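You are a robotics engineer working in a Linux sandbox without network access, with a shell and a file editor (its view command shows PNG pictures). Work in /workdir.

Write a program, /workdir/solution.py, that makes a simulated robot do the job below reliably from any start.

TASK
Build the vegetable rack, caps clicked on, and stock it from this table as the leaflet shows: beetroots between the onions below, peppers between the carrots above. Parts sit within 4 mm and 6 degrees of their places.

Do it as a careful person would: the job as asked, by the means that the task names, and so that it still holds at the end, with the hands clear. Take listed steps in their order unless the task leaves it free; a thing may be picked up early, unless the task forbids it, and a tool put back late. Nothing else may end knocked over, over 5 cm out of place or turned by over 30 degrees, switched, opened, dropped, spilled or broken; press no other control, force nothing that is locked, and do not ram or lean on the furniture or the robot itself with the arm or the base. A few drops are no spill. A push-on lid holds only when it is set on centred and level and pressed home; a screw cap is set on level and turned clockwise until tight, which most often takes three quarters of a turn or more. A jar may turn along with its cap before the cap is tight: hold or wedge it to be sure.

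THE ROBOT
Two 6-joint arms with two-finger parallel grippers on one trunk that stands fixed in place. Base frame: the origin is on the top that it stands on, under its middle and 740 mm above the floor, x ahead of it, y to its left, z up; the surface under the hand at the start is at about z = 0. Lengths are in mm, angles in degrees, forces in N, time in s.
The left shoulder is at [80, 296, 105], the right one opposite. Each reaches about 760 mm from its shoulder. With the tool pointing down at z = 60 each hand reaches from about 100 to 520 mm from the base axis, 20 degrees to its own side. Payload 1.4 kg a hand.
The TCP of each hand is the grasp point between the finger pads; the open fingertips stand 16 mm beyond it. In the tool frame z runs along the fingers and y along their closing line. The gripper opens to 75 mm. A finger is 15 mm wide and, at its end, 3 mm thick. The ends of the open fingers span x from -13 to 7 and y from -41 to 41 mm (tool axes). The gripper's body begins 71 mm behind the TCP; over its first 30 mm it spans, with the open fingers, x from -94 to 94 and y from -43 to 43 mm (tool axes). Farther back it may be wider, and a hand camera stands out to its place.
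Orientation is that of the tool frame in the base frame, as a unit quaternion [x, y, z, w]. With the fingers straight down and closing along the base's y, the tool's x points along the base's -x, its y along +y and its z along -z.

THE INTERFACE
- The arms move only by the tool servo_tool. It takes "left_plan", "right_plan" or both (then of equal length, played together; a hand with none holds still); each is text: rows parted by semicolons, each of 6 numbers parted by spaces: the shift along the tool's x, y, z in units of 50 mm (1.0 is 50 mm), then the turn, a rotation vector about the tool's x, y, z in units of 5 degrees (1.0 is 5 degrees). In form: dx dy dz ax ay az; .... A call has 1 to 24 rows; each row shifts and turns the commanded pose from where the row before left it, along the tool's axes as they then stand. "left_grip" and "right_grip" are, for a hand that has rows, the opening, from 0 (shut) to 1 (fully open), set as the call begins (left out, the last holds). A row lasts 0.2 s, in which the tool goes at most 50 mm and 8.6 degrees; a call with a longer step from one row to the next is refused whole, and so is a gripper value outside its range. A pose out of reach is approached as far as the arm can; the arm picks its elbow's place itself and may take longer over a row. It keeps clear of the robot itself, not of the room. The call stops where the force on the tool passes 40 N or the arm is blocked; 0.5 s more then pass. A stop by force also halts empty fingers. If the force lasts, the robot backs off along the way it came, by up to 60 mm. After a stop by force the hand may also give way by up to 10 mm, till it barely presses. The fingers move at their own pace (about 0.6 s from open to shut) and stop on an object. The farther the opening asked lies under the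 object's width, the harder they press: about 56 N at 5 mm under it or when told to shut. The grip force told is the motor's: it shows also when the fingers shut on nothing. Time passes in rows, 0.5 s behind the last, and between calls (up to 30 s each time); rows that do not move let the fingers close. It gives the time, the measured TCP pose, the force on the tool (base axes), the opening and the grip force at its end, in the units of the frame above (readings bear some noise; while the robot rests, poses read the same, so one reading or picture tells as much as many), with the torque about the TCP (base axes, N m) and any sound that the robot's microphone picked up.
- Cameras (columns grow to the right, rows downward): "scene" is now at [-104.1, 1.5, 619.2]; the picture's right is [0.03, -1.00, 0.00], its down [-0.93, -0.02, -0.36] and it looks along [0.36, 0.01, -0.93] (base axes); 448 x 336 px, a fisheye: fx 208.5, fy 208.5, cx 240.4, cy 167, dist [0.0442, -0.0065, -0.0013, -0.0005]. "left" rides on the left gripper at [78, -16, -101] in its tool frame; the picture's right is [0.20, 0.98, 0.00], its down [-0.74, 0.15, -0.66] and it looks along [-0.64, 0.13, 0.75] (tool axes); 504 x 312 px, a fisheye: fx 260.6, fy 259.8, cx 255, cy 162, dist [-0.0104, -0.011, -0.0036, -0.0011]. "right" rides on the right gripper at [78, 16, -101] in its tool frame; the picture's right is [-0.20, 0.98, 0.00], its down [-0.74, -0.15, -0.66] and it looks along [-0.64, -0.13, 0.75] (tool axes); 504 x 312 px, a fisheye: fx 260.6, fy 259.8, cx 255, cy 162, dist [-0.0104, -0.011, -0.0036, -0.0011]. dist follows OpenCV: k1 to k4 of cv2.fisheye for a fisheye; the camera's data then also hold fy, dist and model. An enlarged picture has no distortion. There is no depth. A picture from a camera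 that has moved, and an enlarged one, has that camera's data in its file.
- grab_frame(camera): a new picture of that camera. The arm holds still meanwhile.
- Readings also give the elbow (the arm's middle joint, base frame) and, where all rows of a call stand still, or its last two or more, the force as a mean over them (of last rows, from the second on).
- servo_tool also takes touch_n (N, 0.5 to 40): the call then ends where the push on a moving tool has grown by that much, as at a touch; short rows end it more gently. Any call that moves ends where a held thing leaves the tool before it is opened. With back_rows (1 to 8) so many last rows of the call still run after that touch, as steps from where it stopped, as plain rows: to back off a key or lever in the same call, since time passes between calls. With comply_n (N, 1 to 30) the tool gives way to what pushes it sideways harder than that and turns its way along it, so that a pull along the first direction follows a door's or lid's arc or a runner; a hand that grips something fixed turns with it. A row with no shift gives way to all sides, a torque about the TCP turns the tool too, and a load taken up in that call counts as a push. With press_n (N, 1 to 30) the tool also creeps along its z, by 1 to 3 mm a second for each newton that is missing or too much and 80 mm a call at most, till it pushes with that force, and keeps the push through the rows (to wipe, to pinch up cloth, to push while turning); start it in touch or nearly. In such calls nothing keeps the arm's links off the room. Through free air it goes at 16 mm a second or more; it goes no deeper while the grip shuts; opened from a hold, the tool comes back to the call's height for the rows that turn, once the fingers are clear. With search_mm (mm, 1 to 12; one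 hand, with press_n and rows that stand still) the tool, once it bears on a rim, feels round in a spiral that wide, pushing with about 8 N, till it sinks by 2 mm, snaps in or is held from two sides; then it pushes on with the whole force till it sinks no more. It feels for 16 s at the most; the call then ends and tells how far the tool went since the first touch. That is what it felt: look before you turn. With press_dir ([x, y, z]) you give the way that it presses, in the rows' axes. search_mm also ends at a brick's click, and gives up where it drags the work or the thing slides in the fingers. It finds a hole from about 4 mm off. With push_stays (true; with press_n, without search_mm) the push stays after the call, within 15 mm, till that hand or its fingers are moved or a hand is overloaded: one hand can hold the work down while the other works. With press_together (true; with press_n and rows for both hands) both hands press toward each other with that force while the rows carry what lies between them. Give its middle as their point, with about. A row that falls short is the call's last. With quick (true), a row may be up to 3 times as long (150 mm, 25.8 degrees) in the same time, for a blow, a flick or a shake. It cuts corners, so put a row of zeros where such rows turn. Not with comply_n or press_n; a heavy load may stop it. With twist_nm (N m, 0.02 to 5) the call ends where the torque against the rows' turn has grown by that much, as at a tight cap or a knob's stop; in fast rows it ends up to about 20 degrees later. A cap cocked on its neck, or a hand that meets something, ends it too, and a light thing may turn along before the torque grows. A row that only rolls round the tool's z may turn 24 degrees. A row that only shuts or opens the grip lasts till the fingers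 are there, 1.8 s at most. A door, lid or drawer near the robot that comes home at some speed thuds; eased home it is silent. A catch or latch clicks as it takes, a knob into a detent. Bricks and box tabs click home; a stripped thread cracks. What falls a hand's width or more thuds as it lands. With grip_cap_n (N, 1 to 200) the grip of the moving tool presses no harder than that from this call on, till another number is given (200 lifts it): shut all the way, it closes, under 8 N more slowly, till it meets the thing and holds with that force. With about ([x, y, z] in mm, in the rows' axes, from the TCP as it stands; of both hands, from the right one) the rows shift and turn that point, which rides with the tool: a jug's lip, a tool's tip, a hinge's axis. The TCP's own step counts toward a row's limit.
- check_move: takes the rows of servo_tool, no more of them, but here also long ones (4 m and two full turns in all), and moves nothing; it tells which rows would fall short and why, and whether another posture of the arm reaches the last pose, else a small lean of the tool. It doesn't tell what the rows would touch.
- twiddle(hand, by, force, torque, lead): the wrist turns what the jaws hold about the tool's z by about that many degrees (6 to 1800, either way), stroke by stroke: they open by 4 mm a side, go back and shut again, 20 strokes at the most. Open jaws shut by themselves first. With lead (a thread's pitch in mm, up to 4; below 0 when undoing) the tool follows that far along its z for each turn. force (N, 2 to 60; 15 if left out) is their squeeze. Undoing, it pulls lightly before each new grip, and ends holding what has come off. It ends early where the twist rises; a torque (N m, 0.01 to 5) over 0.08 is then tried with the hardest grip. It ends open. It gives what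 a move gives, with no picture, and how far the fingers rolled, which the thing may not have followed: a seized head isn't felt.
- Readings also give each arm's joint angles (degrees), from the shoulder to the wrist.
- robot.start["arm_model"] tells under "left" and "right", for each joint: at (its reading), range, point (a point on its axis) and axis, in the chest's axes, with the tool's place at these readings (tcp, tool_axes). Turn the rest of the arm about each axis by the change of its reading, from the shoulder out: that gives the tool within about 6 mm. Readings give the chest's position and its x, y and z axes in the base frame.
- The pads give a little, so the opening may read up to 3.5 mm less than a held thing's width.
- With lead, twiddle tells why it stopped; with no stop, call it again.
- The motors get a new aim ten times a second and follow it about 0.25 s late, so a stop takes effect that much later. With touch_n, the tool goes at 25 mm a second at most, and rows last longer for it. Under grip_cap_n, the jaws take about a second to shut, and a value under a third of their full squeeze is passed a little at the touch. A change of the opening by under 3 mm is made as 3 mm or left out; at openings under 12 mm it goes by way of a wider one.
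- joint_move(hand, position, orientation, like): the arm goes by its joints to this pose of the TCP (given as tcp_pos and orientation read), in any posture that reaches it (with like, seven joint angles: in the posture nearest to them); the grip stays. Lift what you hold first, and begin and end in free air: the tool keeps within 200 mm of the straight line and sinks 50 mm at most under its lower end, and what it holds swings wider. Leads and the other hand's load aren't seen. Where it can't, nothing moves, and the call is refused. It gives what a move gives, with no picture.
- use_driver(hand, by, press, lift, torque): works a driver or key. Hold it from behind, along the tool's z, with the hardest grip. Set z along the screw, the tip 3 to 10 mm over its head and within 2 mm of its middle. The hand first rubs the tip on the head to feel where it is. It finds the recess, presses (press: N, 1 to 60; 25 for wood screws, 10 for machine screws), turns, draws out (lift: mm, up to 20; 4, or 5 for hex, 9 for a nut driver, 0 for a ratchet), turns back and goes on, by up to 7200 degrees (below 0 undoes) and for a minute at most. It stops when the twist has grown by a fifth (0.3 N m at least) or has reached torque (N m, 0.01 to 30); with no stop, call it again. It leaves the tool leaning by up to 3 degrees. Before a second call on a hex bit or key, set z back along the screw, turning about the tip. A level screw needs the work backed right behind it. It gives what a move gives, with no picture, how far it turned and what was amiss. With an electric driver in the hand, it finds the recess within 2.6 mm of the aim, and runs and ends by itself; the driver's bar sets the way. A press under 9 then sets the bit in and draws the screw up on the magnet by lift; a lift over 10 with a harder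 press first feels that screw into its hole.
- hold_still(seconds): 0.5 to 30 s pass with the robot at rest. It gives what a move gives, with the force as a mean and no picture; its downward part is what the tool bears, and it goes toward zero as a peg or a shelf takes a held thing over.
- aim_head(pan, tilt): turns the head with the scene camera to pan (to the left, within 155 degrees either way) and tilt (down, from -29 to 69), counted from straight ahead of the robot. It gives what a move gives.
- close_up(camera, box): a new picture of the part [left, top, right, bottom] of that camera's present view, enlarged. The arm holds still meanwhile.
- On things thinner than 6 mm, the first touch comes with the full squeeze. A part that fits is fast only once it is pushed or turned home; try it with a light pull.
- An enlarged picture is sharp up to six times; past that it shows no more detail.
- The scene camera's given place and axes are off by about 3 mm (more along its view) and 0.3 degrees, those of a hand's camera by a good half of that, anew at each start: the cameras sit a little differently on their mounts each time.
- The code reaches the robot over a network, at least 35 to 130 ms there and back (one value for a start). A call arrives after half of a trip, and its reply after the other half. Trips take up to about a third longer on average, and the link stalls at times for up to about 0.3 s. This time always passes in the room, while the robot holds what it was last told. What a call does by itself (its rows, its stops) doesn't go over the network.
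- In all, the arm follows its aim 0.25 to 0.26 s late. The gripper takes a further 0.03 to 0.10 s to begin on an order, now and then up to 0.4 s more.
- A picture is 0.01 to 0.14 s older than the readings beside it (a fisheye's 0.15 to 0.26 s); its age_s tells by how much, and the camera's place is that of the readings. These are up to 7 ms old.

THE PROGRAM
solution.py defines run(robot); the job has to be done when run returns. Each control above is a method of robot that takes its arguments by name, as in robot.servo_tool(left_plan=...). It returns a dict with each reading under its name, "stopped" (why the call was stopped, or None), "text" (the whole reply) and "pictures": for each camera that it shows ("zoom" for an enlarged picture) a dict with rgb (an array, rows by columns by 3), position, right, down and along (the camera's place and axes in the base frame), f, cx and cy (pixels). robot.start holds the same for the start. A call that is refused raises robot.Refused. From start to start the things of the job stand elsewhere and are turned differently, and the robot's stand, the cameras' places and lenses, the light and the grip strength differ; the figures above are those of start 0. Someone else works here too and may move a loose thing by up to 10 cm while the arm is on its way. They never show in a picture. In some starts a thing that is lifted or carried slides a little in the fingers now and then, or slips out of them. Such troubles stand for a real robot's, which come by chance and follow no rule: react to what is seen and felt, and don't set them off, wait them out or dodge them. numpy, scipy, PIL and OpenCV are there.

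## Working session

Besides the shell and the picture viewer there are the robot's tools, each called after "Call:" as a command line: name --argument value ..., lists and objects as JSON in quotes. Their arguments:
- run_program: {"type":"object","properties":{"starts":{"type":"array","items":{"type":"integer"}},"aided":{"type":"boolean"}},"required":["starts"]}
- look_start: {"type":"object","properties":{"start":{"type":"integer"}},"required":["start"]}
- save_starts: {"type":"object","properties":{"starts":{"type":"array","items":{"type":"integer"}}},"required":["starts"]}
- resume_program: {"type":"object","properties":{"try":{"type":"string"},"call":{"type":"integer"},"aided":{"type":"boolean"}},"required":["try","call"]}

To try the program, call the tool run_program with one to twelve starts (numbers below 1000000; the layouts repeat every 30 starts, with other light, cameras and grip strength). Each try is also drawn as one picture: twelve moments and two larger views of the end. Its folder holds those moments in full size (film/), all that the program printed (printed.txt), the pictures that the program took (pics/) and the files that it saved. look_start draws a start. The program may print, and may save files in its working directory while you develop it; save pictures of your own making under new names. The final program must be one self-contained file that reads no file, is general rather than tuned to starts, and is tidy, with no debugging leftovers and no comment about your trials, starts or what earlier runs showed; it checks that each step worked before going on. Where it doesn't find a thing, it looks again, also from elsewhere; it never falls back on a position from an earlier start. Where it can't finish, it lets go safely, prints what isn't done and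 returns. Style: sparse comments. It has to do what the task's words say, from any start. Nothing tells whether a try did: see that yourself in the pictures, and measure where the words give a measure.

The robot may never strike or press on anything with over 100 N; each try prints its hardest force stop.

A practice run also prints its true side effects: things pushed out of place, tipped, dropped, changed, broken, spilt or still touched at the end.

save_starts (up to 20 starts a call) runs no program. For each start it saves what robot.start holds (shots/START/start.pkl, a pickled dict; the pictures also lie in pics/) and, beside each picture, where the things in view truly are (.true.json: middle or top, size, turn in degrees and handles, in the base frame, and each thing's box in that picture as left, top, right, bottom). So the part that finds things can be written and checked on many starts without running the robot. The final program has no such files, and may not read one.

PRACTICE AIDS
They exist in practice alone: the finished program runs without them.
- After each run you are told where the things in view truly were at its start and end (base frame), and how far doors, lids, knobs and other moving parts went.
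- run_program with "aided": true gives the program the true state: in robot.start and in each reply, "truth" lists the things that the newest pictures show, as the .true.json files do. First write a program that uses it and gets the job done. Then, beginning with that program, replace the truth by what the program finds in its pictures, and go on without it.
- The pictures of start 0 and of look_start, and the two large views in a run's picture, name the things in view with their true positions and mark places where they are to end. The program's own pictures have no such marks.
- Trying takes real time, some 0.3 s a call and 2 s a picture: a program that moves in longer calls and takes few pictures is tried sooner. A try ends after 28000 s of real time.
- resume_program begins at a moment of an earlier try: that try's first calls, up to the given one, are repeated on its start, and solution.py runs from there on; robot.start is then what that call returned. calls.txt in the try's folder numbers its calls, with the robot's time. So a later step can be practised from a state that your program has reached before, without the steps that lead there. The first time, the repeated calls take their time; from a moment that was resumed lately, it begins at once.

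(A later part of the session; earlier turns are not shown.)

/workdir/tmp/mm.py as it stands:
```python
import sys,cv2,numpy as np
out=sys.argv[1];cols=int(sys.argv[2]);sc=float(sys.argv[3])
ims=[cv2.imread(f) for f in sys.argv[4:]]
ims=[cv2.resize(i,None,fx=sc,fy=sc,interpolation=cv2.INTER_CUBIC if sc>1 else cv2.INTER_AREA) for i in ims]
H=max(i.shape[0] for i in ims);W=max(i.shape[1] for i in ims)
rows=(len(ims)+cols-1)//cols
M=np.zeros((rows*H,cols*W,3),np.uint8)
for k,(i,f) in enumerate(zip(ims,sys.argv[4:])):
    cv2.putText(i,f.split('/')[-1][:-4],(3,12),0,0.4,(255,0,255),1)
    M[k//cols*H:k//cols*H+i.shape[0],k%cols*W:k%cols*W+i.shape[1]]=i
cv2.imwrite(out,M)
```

```bash
cd /workdir; cat dev/harness.py dev/mix.py dev/full.py dev/resume.py dev/state.py dev/offline.py; cat tmp/ed.py
```

```text
# ---- development harness
import pickle, time, traceback, os
np.set_printoptions(precision=1, suppress=True, linewidth=170)
LOG = []
NAMES = {'green': 'green basket', 'yellow': 'yellow basket', 'post': 'rack post', 'onion': 'red onion', 'beetroot': 'beetroot',
         'pepper': 'green pepper', 'carrot': 'carrot', 'cap': 'post cap'}
class Spy:
    def __init__(s, r):
        s._r = r; s.Refused = r.Refused; s.start = dict(r.start); s.n = s.calls = 0; s.truth = {}; s.clock = 0
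    def __getattr__(s, name):
        f = getattr(s._r, name)
        def g(**kw):
            r = f(**kw); s.n += 1; s.calls += 1; s.clock = r.get('clock', s.clock)
            LOG.append((s.n, name, kw, {k: v for k, v in r.items() if k not in ('pictures', 'truth')}, [a.aim for a in JOB[0].arms] if JOB else None))
            if r.get('truth'):
                s.truth = r['truth']
                for t in (s.truth['things'] if isinstance(s.truth, dict) else s.truth):
                    if 'basket' in t['name']: BASKETS[t['name'].split()[0]] = t
            t = r.get('text', '')
            for line in t.split('\n'):
                if any(w in line.lower() for w in ('sound', 'click', 'thud', 'heard')): say('TEXT', line[:200])
            if r.get('stopped'): say('STOPPED', r['stopped'])
            return r
        return g
JOB = []; SPY = []; BASKETS = {}
OUT = open('log.txt', 'w')
def say(*a):
    builtins.print('[%d %.0fs]' % (SPY[0].n, SPY[0].clock), *a, flush=True, file=OUT)
    if a[0].startswith(('SETBACK', 'END', 'STOPPED')): builtins.print('[%d %.0fs]' % (SPY[0].n, SPY[0].clock), *[str(x)[:90] for x in a], flush=True)
def short(T): return '(%.1f %.1f %.1f h%.1f t%.1f)' % (*T[:3, 3], heading(T), tilt(T))
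_fit = Shot.fit
KIND = {id(v): k for k, v in SHAPES.items()}
def fit(self, shape, pose, cover, start=None, reaches=(6, 4, 3, 2, 2)):
    r = _fit(self, shape, pose, cover, start, reaches); k = KIND[id(shape)]
    say('   fit', k, 'cam%d' % self.size[0], 'm%.2f' % r[2], short(r[0]), 'moved', step_between(pose, r[0]), 'sd', np.sqrt(np.diag(r[1])))
    im = cv2.resize(self.rgb[:, :, ::-1].astype(np.uint8), None, fx=1.5, fy=1.5, interpolation=cv2.INTER_CUBIC)
    hid = cv2.resize(self.hidden, im.shape[1::-1], interpolation=cv2.INTER_NEAREST)
    cv2.drawContours(im, cv2.findContours(hid, cv2.RETR_LIST, cv2.CHAIN_APPROX_SIMPLE)[0], -1, (255, 0, 255), 1)
    for u in self.outline(shape, r[0])[1]: cv2.circle(im, tuple(np.round(((u + .5) * 1.5 - .5) * 16).astype(int)), 14, (255, 255, 0), -1, cv2.LINE_AA, 4)
    cv2.imwrite('f%03d_%s.jpg' % (SPY[0].n, k), im)
    return r
Shot.fit = fit
_learn = Arm.learn
def learn(self, raw, camera, cover):
    b = step_between(self.camera_at(raw, self.errors), camera); t0 = self.pose; _learn(self, raw, camera, cover)
    say('   learn', self.name, len(self.views), 'miss', b, 'tcp moved', step_between(t0, self.pose)[:3], 'left', step_between(self.camera_at(raw, self.errors), camera))
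Arm.learn = learn
def harness(main):
    def run(robot):
        spy = Spy(robot); SPY.append(spy); t0 = time.time()
        try: main(spy)
        except Exception: say(traceback.format_exc()); print(traceback.format_exc()[-300:])
        say('END real %.0fs' % (time.time() - t0))
        pickle.dump(LOG, open('log.pkl', 'wb'))
        if JOB: pickle.dump([(a.errors, a.error_cover, a.views) for a in JOB[0].arms], open('cal.pkl', 'wb'))
    return run
_init = Job.__init__
def init(self, robot): _init(self, robot); JOB.append(self)
Job.__init__ = init
def show_table(t):
    for x in t.things + ([t.tray] if t.tray else []): say('  ', x.kind, short(x.pose), '%.2f' % x.score, *(['placed', x.local[:3, 3], 'misfit %.2f' % misfit(x, x.base), 'TRUE', truelocal(x)] if x.base else []))
    say('   room', [s[0][:3, 3] for s in t.room[2:5]], 'missing', {k: t.missing(k) for k in COUNTS if t.missing(k)})
def wrap(cls, name, after=None, before=None):
    f = getattr(cls, name)
    def g(self, *a, **k):
        if before: before(self, *a, **k)
        r = f(self, *a, **k)
        if after: after(self, r, *a, **k)
        return r
    setattr(cls, name, g)
def pitch(T): return np.degrees(np.arcsin(-T[2, 2]))
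def joints(a): return np.round(np.nan_to_num(a)).astype(int)
wrap(Arm, 'slide', lambda s, r, pose, *a, **k: say('   slide z%.0f err' % pose[2, 3], step_between(pose, s.pose), 'F', s.force, 'open', s.opening, *(['part', step_between(pose @ s.grip, s.pose @ s.grip)[:3]] if s.held else [])))
wrap(Arm, 'settle', lambda s, r, pose, *a, **k: say('   settle err', step_between(pose, s.pose), 'F', s.force, *(['part', step_between(pose @ s.grip, s.pose @ s.grip)[:3]] if s.held else [])))
wrap(Arm, 'lean', lambda s, r, pose, f, *a: say('   lean', f, 'err', step_between(pose, s.pose), 'F', s.force, 'clicks', s.clicks))
wrap(Arm, 'fingers', lambda s, r, o, **k: say('   fingers', round(o, 1), '->', s.opening, s.reply[s.name + '_grasp_force']))
wrap(Job, 'take', None, lambda s, p: say('TAKE', p.arm.name, p.thing.kind, short(p.thing.pose), '->', short(p.place.pose), 'slot' if p.slot.base else 'SPOT', 'cost %.1f %.1f pitch %.0f %.0f' % (p.pick.cost, p.cost, pitch(p.pick.tool), pitch(p.place.tool)), joints(p.arm.angles_for(p.pick.tool)), joints(p.arm.angles_for(p.place.tool))))
wrap(Job, 'advance', None, lambda s: snapshot(s))
wrap(Job, 'hunt', lambda s, r: show_table(s.table), lambda s: say('HUNT'))
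wrap(Job, 'recover', lambda s, r: show_table(s.table), lambda s: (snapshot(s), say('RECOVER')))
def placed(t): say('PLACED', t.kind, short(t.pose), 'local', t.local[:3, 3] if t.base else 'LOOSE', 'misfit %.2f' % (misfit(t, t.base) if t.base else -1), 'TRUE', truelocal(t))
wrap(Job, 'deliver', lambda s, r, *a: placed(s.plan.thing))
wrap(Job, 'mend', None, lambda s, t: say('MEND', t.kind, t.local[:3, 3], 'misfit %.2f' % misfit(t, t.base), t.base.mends, 'TRUE', truelocal(t)))
wrap(Job, 'gauge', lambda s, r, a, b: say('   gauge', short(a.pose @ a.grip), 'grip moved', step_between(a.pose @ s.plan.grip, a.pose @ a.grip), 'TRUE', true(Thing(a.held.kind, a.pose @ a.grip)), true(b)[1:2] if true(b) else None))
wrap(Job, 'lower', lambda s, r, a, b, g: say('LOWERED', r, step_between(g, a.pose @ a.grip)), lambda s, a, b, g: say('   from', step_between(g, a.pose @ a.grip)))
wrap(Job, 'nudge', lambda s, r, c: say('NUDGED', r, c.local[:3, 3], true(c)), lambda s, c: say('NUDGE', c.local[:3, 3]))
wrap(Job, 'recheck', lambda s, r, a, t: say('   recheck', t.kind, short(t.pose), true(t)))
_route = route
def route(*a):
    t = time.time(); r = _route(*a); say('   route', a[0].name, None if r is None else len(r), '%.1fs' % (time.time() - t)); return r
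import builtins, io, zlib, base64
def print(*a, **k):
    if a and a[0] == 'Looking again:': say('SETBACK', *a[1:])
    else: builtins.print(*a, **k)
STATES = {}
class Packer(pickle.Pickler):
    def persistent_id(s, o):
        if o is SPY[0]: return 'robot'
        if isinstance(o, type) and globals().get(o.__name__) is o and o.__module__ == Job.__module__: return o.__name__
        if isinstance(o, np.ndarray) and o.dtype == np.float32 and o.size > 50000: return 'none'
        if isinstance(o, dict) and 'rgb' in o: return 'none'
class Unpacker(pickle.Unpickler):
    def persistent_load(s, i): return SPY[0] if i == 'robot' else None if i == 'none' else globals()[i]
def snapshot(j):
    b = io.BytesIO(); Packer(b).dump(j); STATES[SPY[0].calls] = zlib.compress(b.getvalue())
    pickle.dump(STATES, open('states.pkl', 'wb')); say('SNAP', SPY[0].calls)
def restore(robot):
    n, S = pickle.loads(base64.b85decode(STATE)); robot.n = robot.calls = n
    j = Unpacker(io.BytesIO(zlib.decompress(S))).load(); JOB.append(j)
    j.table.look()
    return j
CENTRE = {'post': 95, 'cap': 9, 'green': 31, 'yellow': 31}
def true(thing):
    """true minus believed centre, true yaw and tilt"""
    T = SPY[0].truth; T = T['things'] if isinstance(T, dict) and T else T
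    c = [t for t in T if t['name'] == NAMES[thing.kind]]
    if c:
        near = apply(thing.pose, [[0, 0, CENTRE.get(thing.kind, 0)]])[0]
        t = min(c, key=lambda t: norm(np.array(t['centre']) - near)); return t['centre'], np.array(t['centre']) - near, t['yaw'], t['tilt']
def truelocal(thing):
    """true offset from the true slot, tilt"""
    r = true(thing)
    if not r or not thing.base or thing.base.base.kind not in BASKETS: return r
    basket = thing.base.base; b = BASKETS[basket.kind]; yaw = heading(basket.pose) + (b['yaw'] - heading(basket.pose) + 90) % 180 - 90
    slot = shift(*b['centre'][:2], b['centre'][2] - 31) @ turn('z', yaw) @ thing.base.local
    return apply(inv(slot), [r[0]])[0] - (0, 0, CENTRE.get(thing.kind, 0)), r[2], r[3]
SETBACKS=5
def main(robot):
    j=Job(robot)
    if round(robot.start['left_tcp_pos'][0]*10)%3:
        say('RACK ONLY'); j.table.slots=[s for s in j.table.slots if s.kind not in BALLS]
        _open=j.table.open_slots
    j.unfold(); j.work()
run=harness(main)
SETBACKS=6
_run = run
run = harness(_run)
SETBACKS=4
def main(robot):
    j=restore(robot); j.work(False)
run=harness(main)
import sys,pickle,base64
S=pickle.load(open(f'/workdir/runs/{sys.argv[1]}/states.pkl','rb'));n=int(sys.argv[2])
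open('/workdir/tmp/state.py','w').write('STATE = %r\n'%base64.b85encode(pickle.dumps((n,S[n]))))
import pickle,json,time,sys,glob
for f in sorted(glob.glob('/workdir/src/p*.py')): exec(open(f).read())
np.set_printoptions(precision=1,suppress=True,linewidth=170)
class R: pass
def pitch(T): return np.degrees(np.arcsin(-T[2, 2]))
def world(s):
    r=R();r.start=pickle.load(open(f'/workdir/shots/{s}/start.pkl','rb'));j=Job(r);T=j.table
    for a in j.arms:a.raw=PARK.copy();a.views=[0]*6
    d={}
    for f in glob.glob(f'/workdir/shots/{s}/pics/000_*.true.json'):
        for t in json.load(open(f))['things']: d[(t['name'],tuple(t['centre']))]=t
    th=list(d.values());g=lambda n:[t for t in th if t['name']==n]
    P=lambda t,z=None:shift(*t['centre'][:2],t['centre'][2] if z is None else z)@turn('z',t['yaw'])
    T.green.pose=P(g('green basket')[0],0);T.yellow.pose=P(g('yellow basket')[0],0)
    p=np.array([t['centre'] for t in g('rack post')]);u=p[np.argmax(p[:,0])]-p[np.argmin(p[:,0])]
    T.holder.pose=shift(*p.mean(0)[:2],0)@turn('z',np.degrees(np.arctan2(u[1],u[0])))
    L=[Thing('post',P(t,6)) for t in g('rack post')]
    for k,n in (('onion','red onion'),('beetroot','beetroot'),('pepper','green pepper')):L+=[Thing(k,P(t)) for t in g(n)]
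    L+=[Thing('carrot',P(t)@turn('y',86)) for t in g('carrot')]
    c=np.mean([t['centre'] for t in g('carrot')],0);rng=np.random.default_rng(s)
    v=np.mean([t.place for t in L if t.kind in('onion','beetroot','pepper')],0)
    T.tray=Thing('tray',shift(v[0]+10,v[1]-10,0))
    for o in ((-35,125),(35,125),(-35,-120),(20,-130)):
        for _ in range(100):
            q=c[:2]+o+rng.normal(size=2)*15
            if q[0]<515 and Space(sum([t.solids() for t in L+[T.green,T.yellow]],[])).gaps(np.array([[[*q,9]]]),[12]).min()>12:break
        L.append(Thing('cap',shift(*q,0)))
    T.parts+=L
    ymin=min(t.place[1] for t in L)
    T.room=[solid(shift(z=-50),(2000,2000,50)),rod((0,0,0),(-170,0,600),55),solid(shift(830),(100,2000,2000)),solid(shift(y=ymin-180),(2000,100,2000)),
      solid(shift(570,c[1]-200,0)@turn('y',30)@shift(20,0,150),(20,230,150)),
      solid(shift(400,T.holder.place[1]+245,40),(280,200,40))]+T.tray.solids()[::-1]
    T.overview=R();T.overview.eye=np.array([-95,0,630.])
    return j
if __name__=='__main__':
  for s in map(int,sys.argv[1:]):
    j=world(s);T=j.table;t0=time.time();out=[];last=None
    for _ in range(40):
        if not T.open_slots():break
        slots=T.open_slots(T.open_slots()[0].kind)
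        try: w=(slots[0].kind=='post' and not j.cleared and j.clearing()) or j.choose(slots)
        except Setback as e:
            out.append('\n  !!'+str(e));t=(T.loose(slots[0].kind) or [None])[0]
            if t is None:break
            t.base,t.local=slots[0],np.eye(4);continue
        k=w.thing.kind;x=''
        if k in WATCHED and w.slot.base:
            up=shift(z=HANDLING[k].drop);h=screening(w.arm,T.overview.eye,(up@w.place.tool)[None],HANDLING[k].loose,apply(up@w.place.pose,WATCHED[k])[None])[0]
            if h>.2:x='h%.1f'%h
        w.thing.base=None;w.thing.pose=w.place.pose;w.thing.rest_on(w.slot if w.slot.base else None)
        if k in FITS and w.slot.base: w.thing.local=np.eye(4)
        if k=='carrot' and w.slot.base: x='s%.0f'%norm(w.thing.local[:3,3]);w.thing.local[:3,3]=0
        out.append(('|'+k[:3]+' ' if k!=last else '')+('' if w.slot.base else '*')+f'{w.arm.name[0]}{w.cost:.0f}p{pitch(w.pick.tool):.0f}{x}');last=k
    print(s,'%.0fs'%(time.time()-t0),T.green.place[:2],' '.join(out),flush=True)
def sub(path, old, new):
    s=open(path).read(); assert s.count(old)==1,(path,old,s.count(old)); open(path,'w').write(s.replace(old,new))
def between(path,a,b,new):
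    s=open(path).read(); assert s.count(a)==1,(path,a,s.count(a)); i=s.index(a); j=s.index(b,i) if b else len(s); open(path,'w').write(s[:i]+new+s[j:])
G,V,A,P,T,J=['/workdir/src/'+n+'.py' for n in ('p1_geometry','p2_vision','p3_arm','p4_plan','p5_table','p6_job')]
```

```bash
cd /workdir; ls runs/021_start0 | head -30; grep -nE "TAKE|PLACED|MEND|NUDGE|SETB|TEXT|LOWERED|HUNT|STOPP|RECOVER|END" runs/021_start0/log.txt | cut -c1-220 | head -60; sed -n 1,75p runs/021_start0/log.txt | cut -c1-200
```

```text
cal.pkl
calls.txt
f009_green.jpg
f010_yellow.jpg
f011_holder.jpg
f012_green.jpg
f013_yellow.jpg
f014_holder.jpg
f021_green.jpg
f022_green.jpg
f025_yellow.jpg
f026_yellow.jpg
f029_green.jpg
f030_green.jpg
f033_green.jpg
f038_green.jpg
f039_green.jpg
f040_yellow.jpg
f041_holder.jpg
f048_green.jpg
f049_green.jpg
f051_yellow.jpg
f052_yellow.jpg
f055_green.jpg
f056_green.jpg
f059_green.jpg
f060_green.jpg
f066_yellow.jpg
f067_yellow.jpg
f069_green.jpg
5:[7 19s] RECOVER
52:[34 50s] SETBACK the green basket is not where it was
54:[34 50s] RECOVER
135:[86 132s] TAKE right carrot (478.0 -51.7 13.5 h-92.9 t86.0) -> (340.0 -150.0 13.5 h-90.0 t86.0) SPOT cost 0.3 10.8 pitch 75 75 [ 28  47  61  65  77 -58] [ 24  10 116  48  76 -66]
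157:[103 163s] PLACED carrot (338.9 -150.9 13.5 h-91.5 t86.0) local LOOSE misfit -1.00 TRUE ([340.0, -150.0, 14.0], array([1.1, 0.9, 0.5]), 88.0, 9)
160:[103 163s] RECOVER
189:[113 172s] TAKE right carrot (337.8 -151.5 13.5 h-92.6 t86.0) -> (340.0 -150.0 13.5 h90.0 t86.0) SPOT cost 0.3 8.5 pitch 90 90 [ 13   7 120  53  90 106] [ 39  23  99  58  90 -51]
211:[135 222s] PLACED carrot (337.8 -146.7 13.5 h90.6 t86.0) local LOOSE misfit -1.00 TRUE ([335.0, -146.0, 14.0], array([-2.8,  0.7,  0.5]), -92.0, 9)
214:[135 222s] RECOVER
243:[145 231s] TAKE left post (228.2 350.2 6.0 h178.4 t0.0) -> (246.7 -191.2 11.8 h-96.7 t0.0) slot cost 0.4 1.0 pitch 50 50 [-17 -53 138  56  91   1] [ 66  32  65  47  70 -24]
269:[181 286s] SETBACK the hand is held up
271:[181 286s] RECOVER
305:[202 312s] SETBACK the hand is held up
307:[202 312s] RECOVER
359:[248 364s] LOWERED False [ 0.6 -2.  47.3 -0.4 -0.3 -0. ]
383:[280 395s] LOWERED False [ 0.  -2.5 48.1 -0.5 -0.1 -0.2]
394:[293 406s] SETBACK the hand is held up
396:[293 406s] RECOVER
435:[321 439s] SETBACK the hand is held up
436:[321 439s] END real 752s
[0 0s] RACK ONLY
[1 3s]    slide z255 err [-1.4  0.1 -2.   0.3  0.4 -0.2] F [1.4 0.4 0.5] open 74.9
[4 12s]    slide z254 err [-1.2  0.3 -2.4 -0.3  0.6  0.1] F [ 0.6 -1.   1.3] open 74.9
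[7 19s] SNAP 7
[7 19s] RECOVER
[9 19s]    fit green cam448 m0.86 (292.7 -86.2 -3.5 h87.4 t0.2) moved [ 1.3  1.2 -3.5  0.1 -0.2 -0.5] sd [0.6 0.4 0.8 0.2 0.3 0.1]
[10 19s]    fit yellow cam448 m0.98 (329.7 188.5 -4.1 h-178.7 t0.4) moved [ 3.7  0.6 -4.1 -0.  -0.4 -0.7] sd [0.7 0.5 0.9 0.3 0.2 0.1]
[11 19s]    fit holder cam448 m0.85 (318.2 347.6 -0.0 h178.4 t0.0) moved [ 0.3  1.5 -0.  -0.   0.   0.1] sd [0.5 0.5 0.1 0.  0.  0.1]
[12 19s]    fit green cam448 m0.85 (291.1 -86.0 -0.0 h87.4 t0.0) moved [ 0.3  0.2 -0.   0.  -0.  -0. ] sd [0.4 0.4 0.1 0.  0.  0.1]
[13 19s]    fit yellow cam448 m0.97 (327.8 188.6 -0.0 h-178.7 t0.0) moved [-0.1  0.1 -0.  -0.  -0.   0.1] sd [0.4 0.4 0.1 0.  0.  0.1]
[14 19s]    fit holder cam448 m0.85 (318.1 347.6 -0.0 h178.4 t0.0) moved [-0.1 -0.  -0.   0.   0.  -0. ] sd [0.5 0.5 0.1 0.  0.  0.1]
[18 19s]    green (291.1 -86.0 -0.0 h87.4 t0.0) 1.00
[18 19s]    holder (318.1 347.6 -0.0 h178.4 t0.0) 1.00
[18 19s]    yellow (327.8 188.6 -0.0 h-178.7 t0.0) 1.00
[18 19s]    onion (242.9 -305.0 29.0 h0.0 t0.0) 0.92
[18 19s]    carrot (478.1 -52.2 13.5 h-92.8 t86.0) 0.92
[18 19s]    onion (338.6 -388.7 29.0 h0.0 t0.0) 0.91
[18 19s]    beetroot (234.9 -382.8 27.0 h0.0 t0.0) 0.91
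[18 19s]    cap (427.6 74.3 0.0 h0.0 t0.0) 0.90
[18 19s]    beetroot (442.3 -317.0 27.0 h0.0 t0.0) 0.90
[18 19s]    post (408.1 345.1 6.0 h178.4 t0.0) 0.90
[18 19s]    cap (542.0 -22.0 0.0 h0.0 t0.0) 0.89
[18 19s]    post (288.1 348.5 6.0 h178.4 t0.0) 0.89
[18 19s]    post (228.1 350.1 6.0 h178.4 t0.0) 0.89
[18 19s]    pepper (340.6 -309.0 42.0 h0.0 t0.0) 0.89
[18 19s]    post (348.1 346.8 6.0 h178.4 t0.0) 0.89
[18 19s]    onion (430.3 -402.7 29.0 h0.0 t0.0) 0.88
[18 19s]    onion (326.6 -470.5 29.0 h0.0 t0.0) 0.87
[18 19s]    cap (457.7 -194.6 0.0 h0.0 t0.0) 0.84
[18 19s]    pepper (224.9 -466.5 42.0 h0.0 t0.0) 0.80
[18 19s]    carrot (421.1 -58.8 13.5 h92.2 t86.0) 0.79
[18 19s]    cap (411.6 -174.5 0.0 h0.0 t0.0) 0.64
[18 19s]    tray (341.0 -398.5 0.0 h174.3 t0.0) 1.00
[18 19s]    room [array([840.,   0.,   0.]), array([   0. , -650.5,    0. ]), array([ 617.3, -300. ,  119.9])] missing {}
[18 19s] SNAP 18
[18 19s]    route left 2 0.0s
[21 31s]    fit green cam448 m0.66 (291.1 -86.0 0.0 h87.4 t0.0) moved [-0. -0.  0.  0. -0.  0.] sd [0.4 0.4 0.1 0.  0.  0.1]
[22 31s]    fit green cam504 m0.86 (287.6 -95.4 -3.9 h88.9 t1.3) moved [-3.5 -9.4 -3.9 -1.2  0.3  1.6] sd [0.4 0.2 0.5 0.2 0.3 0.1]
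[22 31s]    fit green cam504 m0.82 (287.7 -95.4 -4.0 h88.9 t1.3) moved [ 0.1  0.  -0.1 -0.  -0.  -0. ] sd [0.4 0.2 0.5 0.2 0.2 0.1]
[22 31s]    learn left 1 miss [ 5.2  7.7  5.8  1.2 -0.3 -1.5] tcp moved [3.8 7.6 4.6] left [ 0.1 -0.   0.1  0.   0.  -0. ]
[22 31s]    route left 2 0.0s
[25 36s]    fit yellow cam448 m0.97 (327.2 188.2 -0.0 h-178.7 t0.0) moved [-0.6 -0.4  0.   0.  -0.  -0. ] sd [0.4 0.4 0.1 0.  0.  0.1]
[26 36s]    fit yellow cam504 m0.90 (326.1 194.7 1.2 h-178.3 t0.5) moved [-1.2  6.5  1.3  0.4 -0.2  0.4] sd [0.3 0.2 0.3 0.2 0.1 0.1]
[26 36s]    fit yellow cam504 m0.88 (326.1 194.7 1.3 h-178.3 t0.5) moved [ 0.  0.  0. -0. -0.  0.] sd [0.3 0.2 0.3 0.3 0.1 0.1]
[26 36s]    learn left 2 miss [ 2.3 -3.2 -0.3 -0.4  0.3 -0.4] tcp moved [ 2.7 -2.7 -0.3] left [-0.  -0.2  0.2 -0.   0.  -0.2]
[26 36s]    route left 2 0.2s
[29 41s]    fit green cam448 m0.00 (291.1 -86.0 0.0 h87.4 t0.0) moved [0. 0. 0. 0. 0. 0.] sd [4.  4.  0.1 0.  0.  2. ]
[30 41s]    fit green cam504 m0.26 (286.8 -85.2 -16.6 h87.7 t2.2) moved [ -4.3   0.8 -16.6   0.8   2.    0.3] sd [0.6 0.3 0.4 0.2 0.3 0.2]
[30 41s]    fit green cam504 m0.24 (293.5 -86.4 -26.5 h89.1 t5.2) moved [  6.7  -1.2 -10.    0.3  -7.1   1.3] sd [0.7 0.5 0.6 0.2 0.5 0.4]
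[30 41s]    route left 2 0.0s
[33 50s]    fit green cam448 m0.06 (299.1 -66.3 -0.0 h88.9 t0.0) moved [ 8.  19.7 -0.   0.  -0.   1.6] sd [1.3 0.7 0.1 0.  0.  0.6]
[34 50s] SETBACK the green basket is not where it was
[34 50s] SNAP 34
[34 50s] RECOVER
[34 50s]    route left 1 0.0s
[38 58s]    fit green cam448 m0.02 (275.7 -84.0 0.0 h84.0 t0.0) moved [-15.4   2.   -0.   -0.   -0.   -3.4] sd [0.8 0.5 0.1 0.  0.  0.4]
[39 58s]    fit green cam448 m0.86 (211.7 -59.7 -0.0 h83.3 t0.0) moved [-0.2  0.9 -0.   0.  -0.  -0.4] sd [0.4 0.4 0.1 0.  0.  0.1]
[40 58s]    fit yellow cam448 m0.97 (327.2 188.2 -0.0 h-178.7 t0.0) moved [ 0.  0.  0. -0. -0.  0.] sd [0.4 0.4 0.1 0.  0.  0.1]
[41 58s]    fit holder cam448 m0.99 (318.1 347.6 -0.0 h178.4 t0.0) moved [ 0.  0. -0.  0.  0.  0.] sd [0.5 0.5 0.1 0.  0.  0.1]
[45 58s]    green (211.7 -59.7 -0.0 h83.3 t0.0) 1.00
[45 58s]    holder (318.1 347.6 -0.0 h178.4 t0.0) 1.00
[45 58s]    yellow (327.2 188.2 -0.0 h-178.7 t0.0) 1.00
[45 58s]    onion (338.6 -388.7 29.0 h0.0 t0.0) 0.94
[45 58s]    carrot (478.0 -51.7 13.5 h-92.9 t86.0) 0.94
[45 58s]    onion (242.9 -305.0 29.0 h0.0 t0.0) 0.92
[45 58s]    cap (540.0 -22.0 0.0 h0.0 t0.0) 0.92
[45 58s]    onion (428.3 -402.7 29.0 h0.0 t0.0) 0.91
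[45 58s]    post (408.1 345.1 6.0 h178.4 t0.0) 0.91
[45 58s]    onion (326.6 -470.5 29.0 h0.0 t0.0) 0.90
[45 58s]    beetroot (442.3 -317.0 27.0 h0.0 t0.0) 0.90
[45 58s]    carrot (421.4 -59.7 13.5 h91.6 t86.0) 0.90
[45 58s]    beetroot (234.9 -384.8 27.0 h0.0 t0.0) 0.89
[45 58s]    post (288.1 348.5 6.0 h178.4 t0.0) 0.89
[45 58s]    cap (427.6 74.3 0.0 h0.0 t0.0) 0.89
[45 58s]    post (228.2 350.2 6.0 h178.4 t0.0) 0.88
```

```bash
cd /workdir; ls runs/021_start0/ | grep -v '^f[0-9]'; ls runs/021_start0/film; cat runs/021_start0/printed.txt | tail -20; sed -n 243,345p runs/021_start0/log.txt | cut -c1-210 | grep -vE "^\[[0-9]+ [0-9]+s\]    (onion|carrot|cap|post|pepper|beetroot|tray|room|holder|yellow|green) "
```

```text
cal.pkl
calls.txt
film
film.png
log.pkl
log.txt
pics
printed.txt
solution.py
states.pkl
00_0s.png
01_27s.png
02_54s.png
03_80s.png
04_107s.png
05_139s.png
06_172s.png
07_217s.png
08_259s.png
09_312s.png
10_377s.png
11_439s.png
[34 50s] SETBACK the green basket is not where it was
[181 286s] SETBACK the hand is held up
[202 312s] SETBACK the hand is held up
[293 406s] SETBACK the hand is held up
[321 439s] SETBACK the hand is held up
[321 439s] END real 752s
[145 231s] TAKE left post (228.2 350.2 6.0 h178.4 t0.0) -> (246.7 -191.2 11.8 h-96.7 t0.0) slot cost 0.4 1.0 pitch 50 50 [-17 -53 138  56  91   1] [ 66  32  65  47  70 -24]
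[145 231s]    route left 2 0.0s
[148 245s]    fit post cam504 m0.96 (228.4 351.2 4.5 h178.4 t0.4) moved [ 0.2  1.1 -1.5  0.3  0.2 -0. ] sd [1.8 1.4 1.2 0.2 0.3 0. ]
[148 245s]    recheck post (228.4 351.2 4.5 h178.4 t0.4) ([225.0, 350.0, 101.0], array([-3.7, -0.7,  1.5]), -91.0, 0)
[149 247s]    slide z155 err [-1.  -0.4 -0.7  0.  -0.4  0.2] F [-0.1  0.4  0.6] open 42.1
[150 248s]    slide z132 err [-1.4 -0.5  3.3 -0.1  0.6 -0.1] F [ 0.2 -2.7  2.7] open 42.1
[155 254s]    settle err [-1.  -1.1  2.5  0.1 -0.  -0.1] F [0.2 2.2 1.5]
[157 256s]    fingers 0 -> 13.3 55.9
[158 259s]    slide z179 err [ 0.3  0.9  5.5  0.2 -0.3  0.6] F [ 0.1 -0.3 -3.8] open 13.3 part [0.8 1.4 5.5]
[158 259s] SNAP 158
[158 259s]    route left 3 0.4s
[162 270s]    fit green cam448 m0.84 (211.9 -59.8 -0.2 h83.3 t0.0) moved [ 0. -0. -0. -0. -0.  0.] sd [0.4 0.4 0.1 0.  0.  0.1]
[164 270s]    fit post cam504 m0.94 (253.3 -177.2 77.6 h-95.4 t3.2) moved [ 0.1 12.4 -5.4  2.6  0.1 -0.1] sd [0.5 3.2 1.4 1.6 0.2 1. ]
[164 270s]    fit green cam504 m0.00 (211.9 -59.8 -0.2 h83.3 t0.0) moved [0. 0. 0. 0. 0. 0.] sd [2.  1.8 1.4 0.3 0.2 0.2]
[165 270s]    fit post cam448 m1.00 (257.1 -187.7 80.8 h-95.2 t1.6) moved [  3.8 -10.4   3.3  -2.3  -0.5   0.2] sd [1.1 0.7 1.8 0.2 0.2 1. ]
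[165 270s]    gauge (257.1 -187.7 80.8 h-95.2 t1.6) grip moved [ 4.   2.  -2.2  0.4 -0.3  0.1] TRUE ([253.0, -187.0, 177.0], array([-1.8,  2. ,  1.2]), 155.0, 1) (array([-0.9,  0.8,  0.2]),)
[170 276s]    settle err [ 0.1 -2.3  6.1 -0.6  0.1  0.2] F [ 4.8 -8.8  5. ] part [-0.1 -3.6  6.1]
[171 276s]    fit post cam504 m0.94 (242.8 -185.8 71.4 h-96.9 t1.9) moved [ 0.  10.9 -3.9  2.7 -0.  -0.2] sd [0.5 2.6 1.3 1.4 0.1 1. ]
[171 276s]    fit green cam504 m0.00 (211.9 -59.8 -0.2 h83.3 t0.0) moved [0. 0. 0. 0. 0. 0.] sd [2.  1.7 1.3 0.3 0.2 0.2]
[172 276s]    fit post cam448 m1.00 (245.3 -193.9 73.7 h-96.7 t0.3) moved [ 2.6 -8.1  2.2 -2.2 -0.4  0.1] sd [1.1 0.7 1.8 0.2 0.2 1. ]
[172 276s]    gauge (245.3 -193.9 73.7 h-96.7 t0.3) grip moved [ 3.2  2.2 -1.4  0.4 -0.4  0. ] TRUE ([244.0, -192.0, 169.0], array([-1.4,  1.3,  0.3]), 154.0, 0) (array([-0.9,  0.8,  0.2]),)
[177 283s]    settle err [ 1.4 -0.7  7.7 -0.6 -0.4  0.1] F [-1.4  2.9 -3.7] part [ 2.4 -2.2  7.8]
[178 283s]    fit post cam504 m0.94 (246.3 -185.5 72.9 h-96.7 t1.5) moved [ 0.4 10.1 -3.1  2.5 -0.1 -0.1] sd [0.5 3.3 1.5 1.6 0.1 1. ]
[178 283s]    fit green cam504 m0.00 (211.9 -59.8 -0.2 h83.3 t0.0) moved [0. 0. 0. 0. 0. 0.] sd [2.  1.7 1.3 0.3 0.2 0.2]
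[179 283s]    fit post cam448 m1.00 (247.7 -194.2 73.9 h-96.7 t0.7) moved [ 1.4 -8.8  0.9 -2.  -0.3  0.1] sd [1.2 0.7 1.9 0.2 0.2 1. ]
[179 283s]    gauge (247.7 -194.2 73.9 h-96.7 t0.7) grip moved [ 1.9  0.9 -2.3  0.4 -0.3  0. ] TRUE ([245.0, -191.0, 170.0], array([-2. ,  2.2,  1.1]), 154.0, 1) (array([-0.9,  0.8,  0.2]),)
[181 286s] SETBACK the hand is held up
[181 286s] SNAP 181
[181 286s] RECOVER
[182 287s]    route left 2 0.1s
[186 296s]    fit green cam448 m0.82 (211.9 -59.8 -0.2 h83.3 t0.0) moved [ 0.  0. -0.  0. -0. -0.] sd [0.4 0.4 0.1 0.  0.  0.1]
[187 296s]    fit yellow cam448 m0.97 (327.2 188.2 0.0 h-178.7 t0.1) moved [-0. -0. -0. -0. -0. -0.] sd [0.4 0.4 0.1 0.  0.  0.1]
[188 296s]    fit holder cam448 m0.99 (318.1 347.6 -0.0 h178.4 t0.0) moved [-0.  0. -0.  0.  0. -0.] sd [0.5 0.5 0.1 0.  0.  0.1]
[193 296s] SNAP 193
[193 296s]    route left 3 0.4s
[197 309s]    fit green cam448 m0.83 (211.9 -59.8 -0.2 h83.3 t0.0) moved [-0. -0. -0. -0. -0.  0.] sd [0.4 0.4 0.1 0.  0.  0.1]
[199 309s]    fit post cam504 m0.95 (249.8 -176.3 80.1 h-95.8 t3.0) moved [ 0.5 11.5 -4.4  2.8 -0.1 -0.1] sd [0.5 2.8 1.4 1.4 0.2 1. ]
[199 309s]    fit green cam504 m0.00 (211.9 -59.8 -0.2 h83.3 t0.0) moved [0. 0. 0. 0. 0. 0.] sd [2.1 1.8 1.3 0.3 0.2 0.2]
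[200 309s]    fit post cam448 m0.82 (246.5 -182.0 77.6 h-96.1 t0.8) moved [-3.3 -5.8 -2.5 -2.2  0.1 -0.3] sd [1.3 0.8 1.8 0.2 0.3 1. ]
[200 309s]    gauge (246.5 -182.0 77.6 h-96.1 t0.8) grip moved [-2.8  5.7 -6.9  0.6 -0.  -0.4] TRUE ([250.0, -185.0, 179.0], array([ 4. , -1.7,  6.4]), 155.0, 1) (array([-0.9,  0.8,  0.2]),)
[202 312s] SETBACK the hand is held up
[202 312s] SNAP 202
[202 312s] RECOVER
[203 314s]    route left 2 0.0s
[207 323s]    fit green cam448 m0.83 (211.9 -59.8 -0.2 h83.3 t0.0) moved [ 0.  0. -0. -0. -0. -0.] sd [0.4 0.4 0.1 0.  0.  0.1]
[208 323s]    fit yellow cam448 m0.97 (327.2 188.2 0.0 h-178.7 t0.1) moved [ 0.  0. -0. -0. -0. -0.] sd [0.4 0.4 0.1 0.  0.  0.1]
[209 323s]    fit holder cam448 m0.99 (318.1 347.6 -0.1 h178.4 t0.0) moved [-0. -0. -0.  0.  0. -0.] sd [0.5 0.5 0.1 0.  0.  0.1]
[214 323s] SNAP 214
[214 323s]    route left 2 0.1s
[218 335s]    fit green cam448 m0.81 (211.9 -59.8 -0.2 h83.3 t0.0) moved [-0. -0. -0. -0. -0.  0.] sd [0.4 0.4 0.1 0.  0.  0.1]
[220 335s]    fit post cam504 m0.94 (256.3 -181.3 78.7 h-95.4 t2.4) moved [ 0.5  9.8 -4.   2.2 -0.1 -0.1] sd [0.5 3.4 1.4 1.6 0.1 1. ]
[220 335s]    fit green cam504 m0.00 (211.9 -59.8 -0.2 h83.3 t0.0) moved [0. 0. 0. 0. 0. 0.] sd [2.  1.7 1.4 0.3 0.2 0.2]
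[221 335s]    fit post cam448 m1.00 (259.7 -189.0 81.3 h-95.3 t1.7) moved [ 3.4 -7.7  2.6 -1.8 -0.4  0.1] sd [1.2 0.7 1.8 0.2 0.2 1. ]
[221 335s]    gauge (259.7 -189.0 81.3 h-95.3 t1.7) grip moved [ 3.9  2.2 -1.5  0.4 -0.5  0.1] TRUE ([255.0, -187.0, 178.0], array([-2. ,  2.3,  1.8]), 156.0, 1) (array([-0.9,  0.8,  0.2]),)
[226 342s]    settle err [ 1.1 -1.4  4.9 -0.1 -0.3  0.1] F [ 2.5 -3.7  2.2] part [ 1.8 -1.5  4.9]
[227 342s]    fit post cam504 m0.97 (245.3 -185.2 70.7 h-96.8 t2.3) moved [ 0.7  9.6 -2.5  2.7 -0.3 -0.1] sd [0.5 2.9 1.2 1.5 0.1 1. ]
[227 342s]    fit green cam504 m0.00 (211.9 -59.8 -0.2 h83.3 t0.0) moved [0. 0. 0. 0. 0. 0.] sd [2.  1.7 1.3 0.3 0.2 0.2]
[228 342s]    fit post cam448 m1.00 (247.8 -191.9 72.8 h-96.7 t0.4) moved [ 2.6 -6.7  2.1 -2.2 -0.3  0.1] sd [1.1 0.7 1.7 0.2 0.2 1. ]
[228 342s]    gauge (247.8 -191.9 72.8 h-96.7 t0.4) grip moved [ 3.3  2.4 -0.6  0.5 -0.4  0. ] TRUE ([246.0, -191.0, 167.0], array([-1.2,  1.1, -0.8]), 155.0, 0) (array([-0.9,  0.8,  0.2]),)
```

```bash
cd /workdir; python3 tmp/mm.py tmp/m.png 3 0.8 runs/021_start0/f021_green.jpg runs/021_start0/f025_yellow.jpg runs/021_start0/f029_green.jpg runs/021_start0/f030_green.jpg runs/021_start0/f033_green.jpg runs/021_start0/f039_green.jpg
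```

```text
(no output)
```

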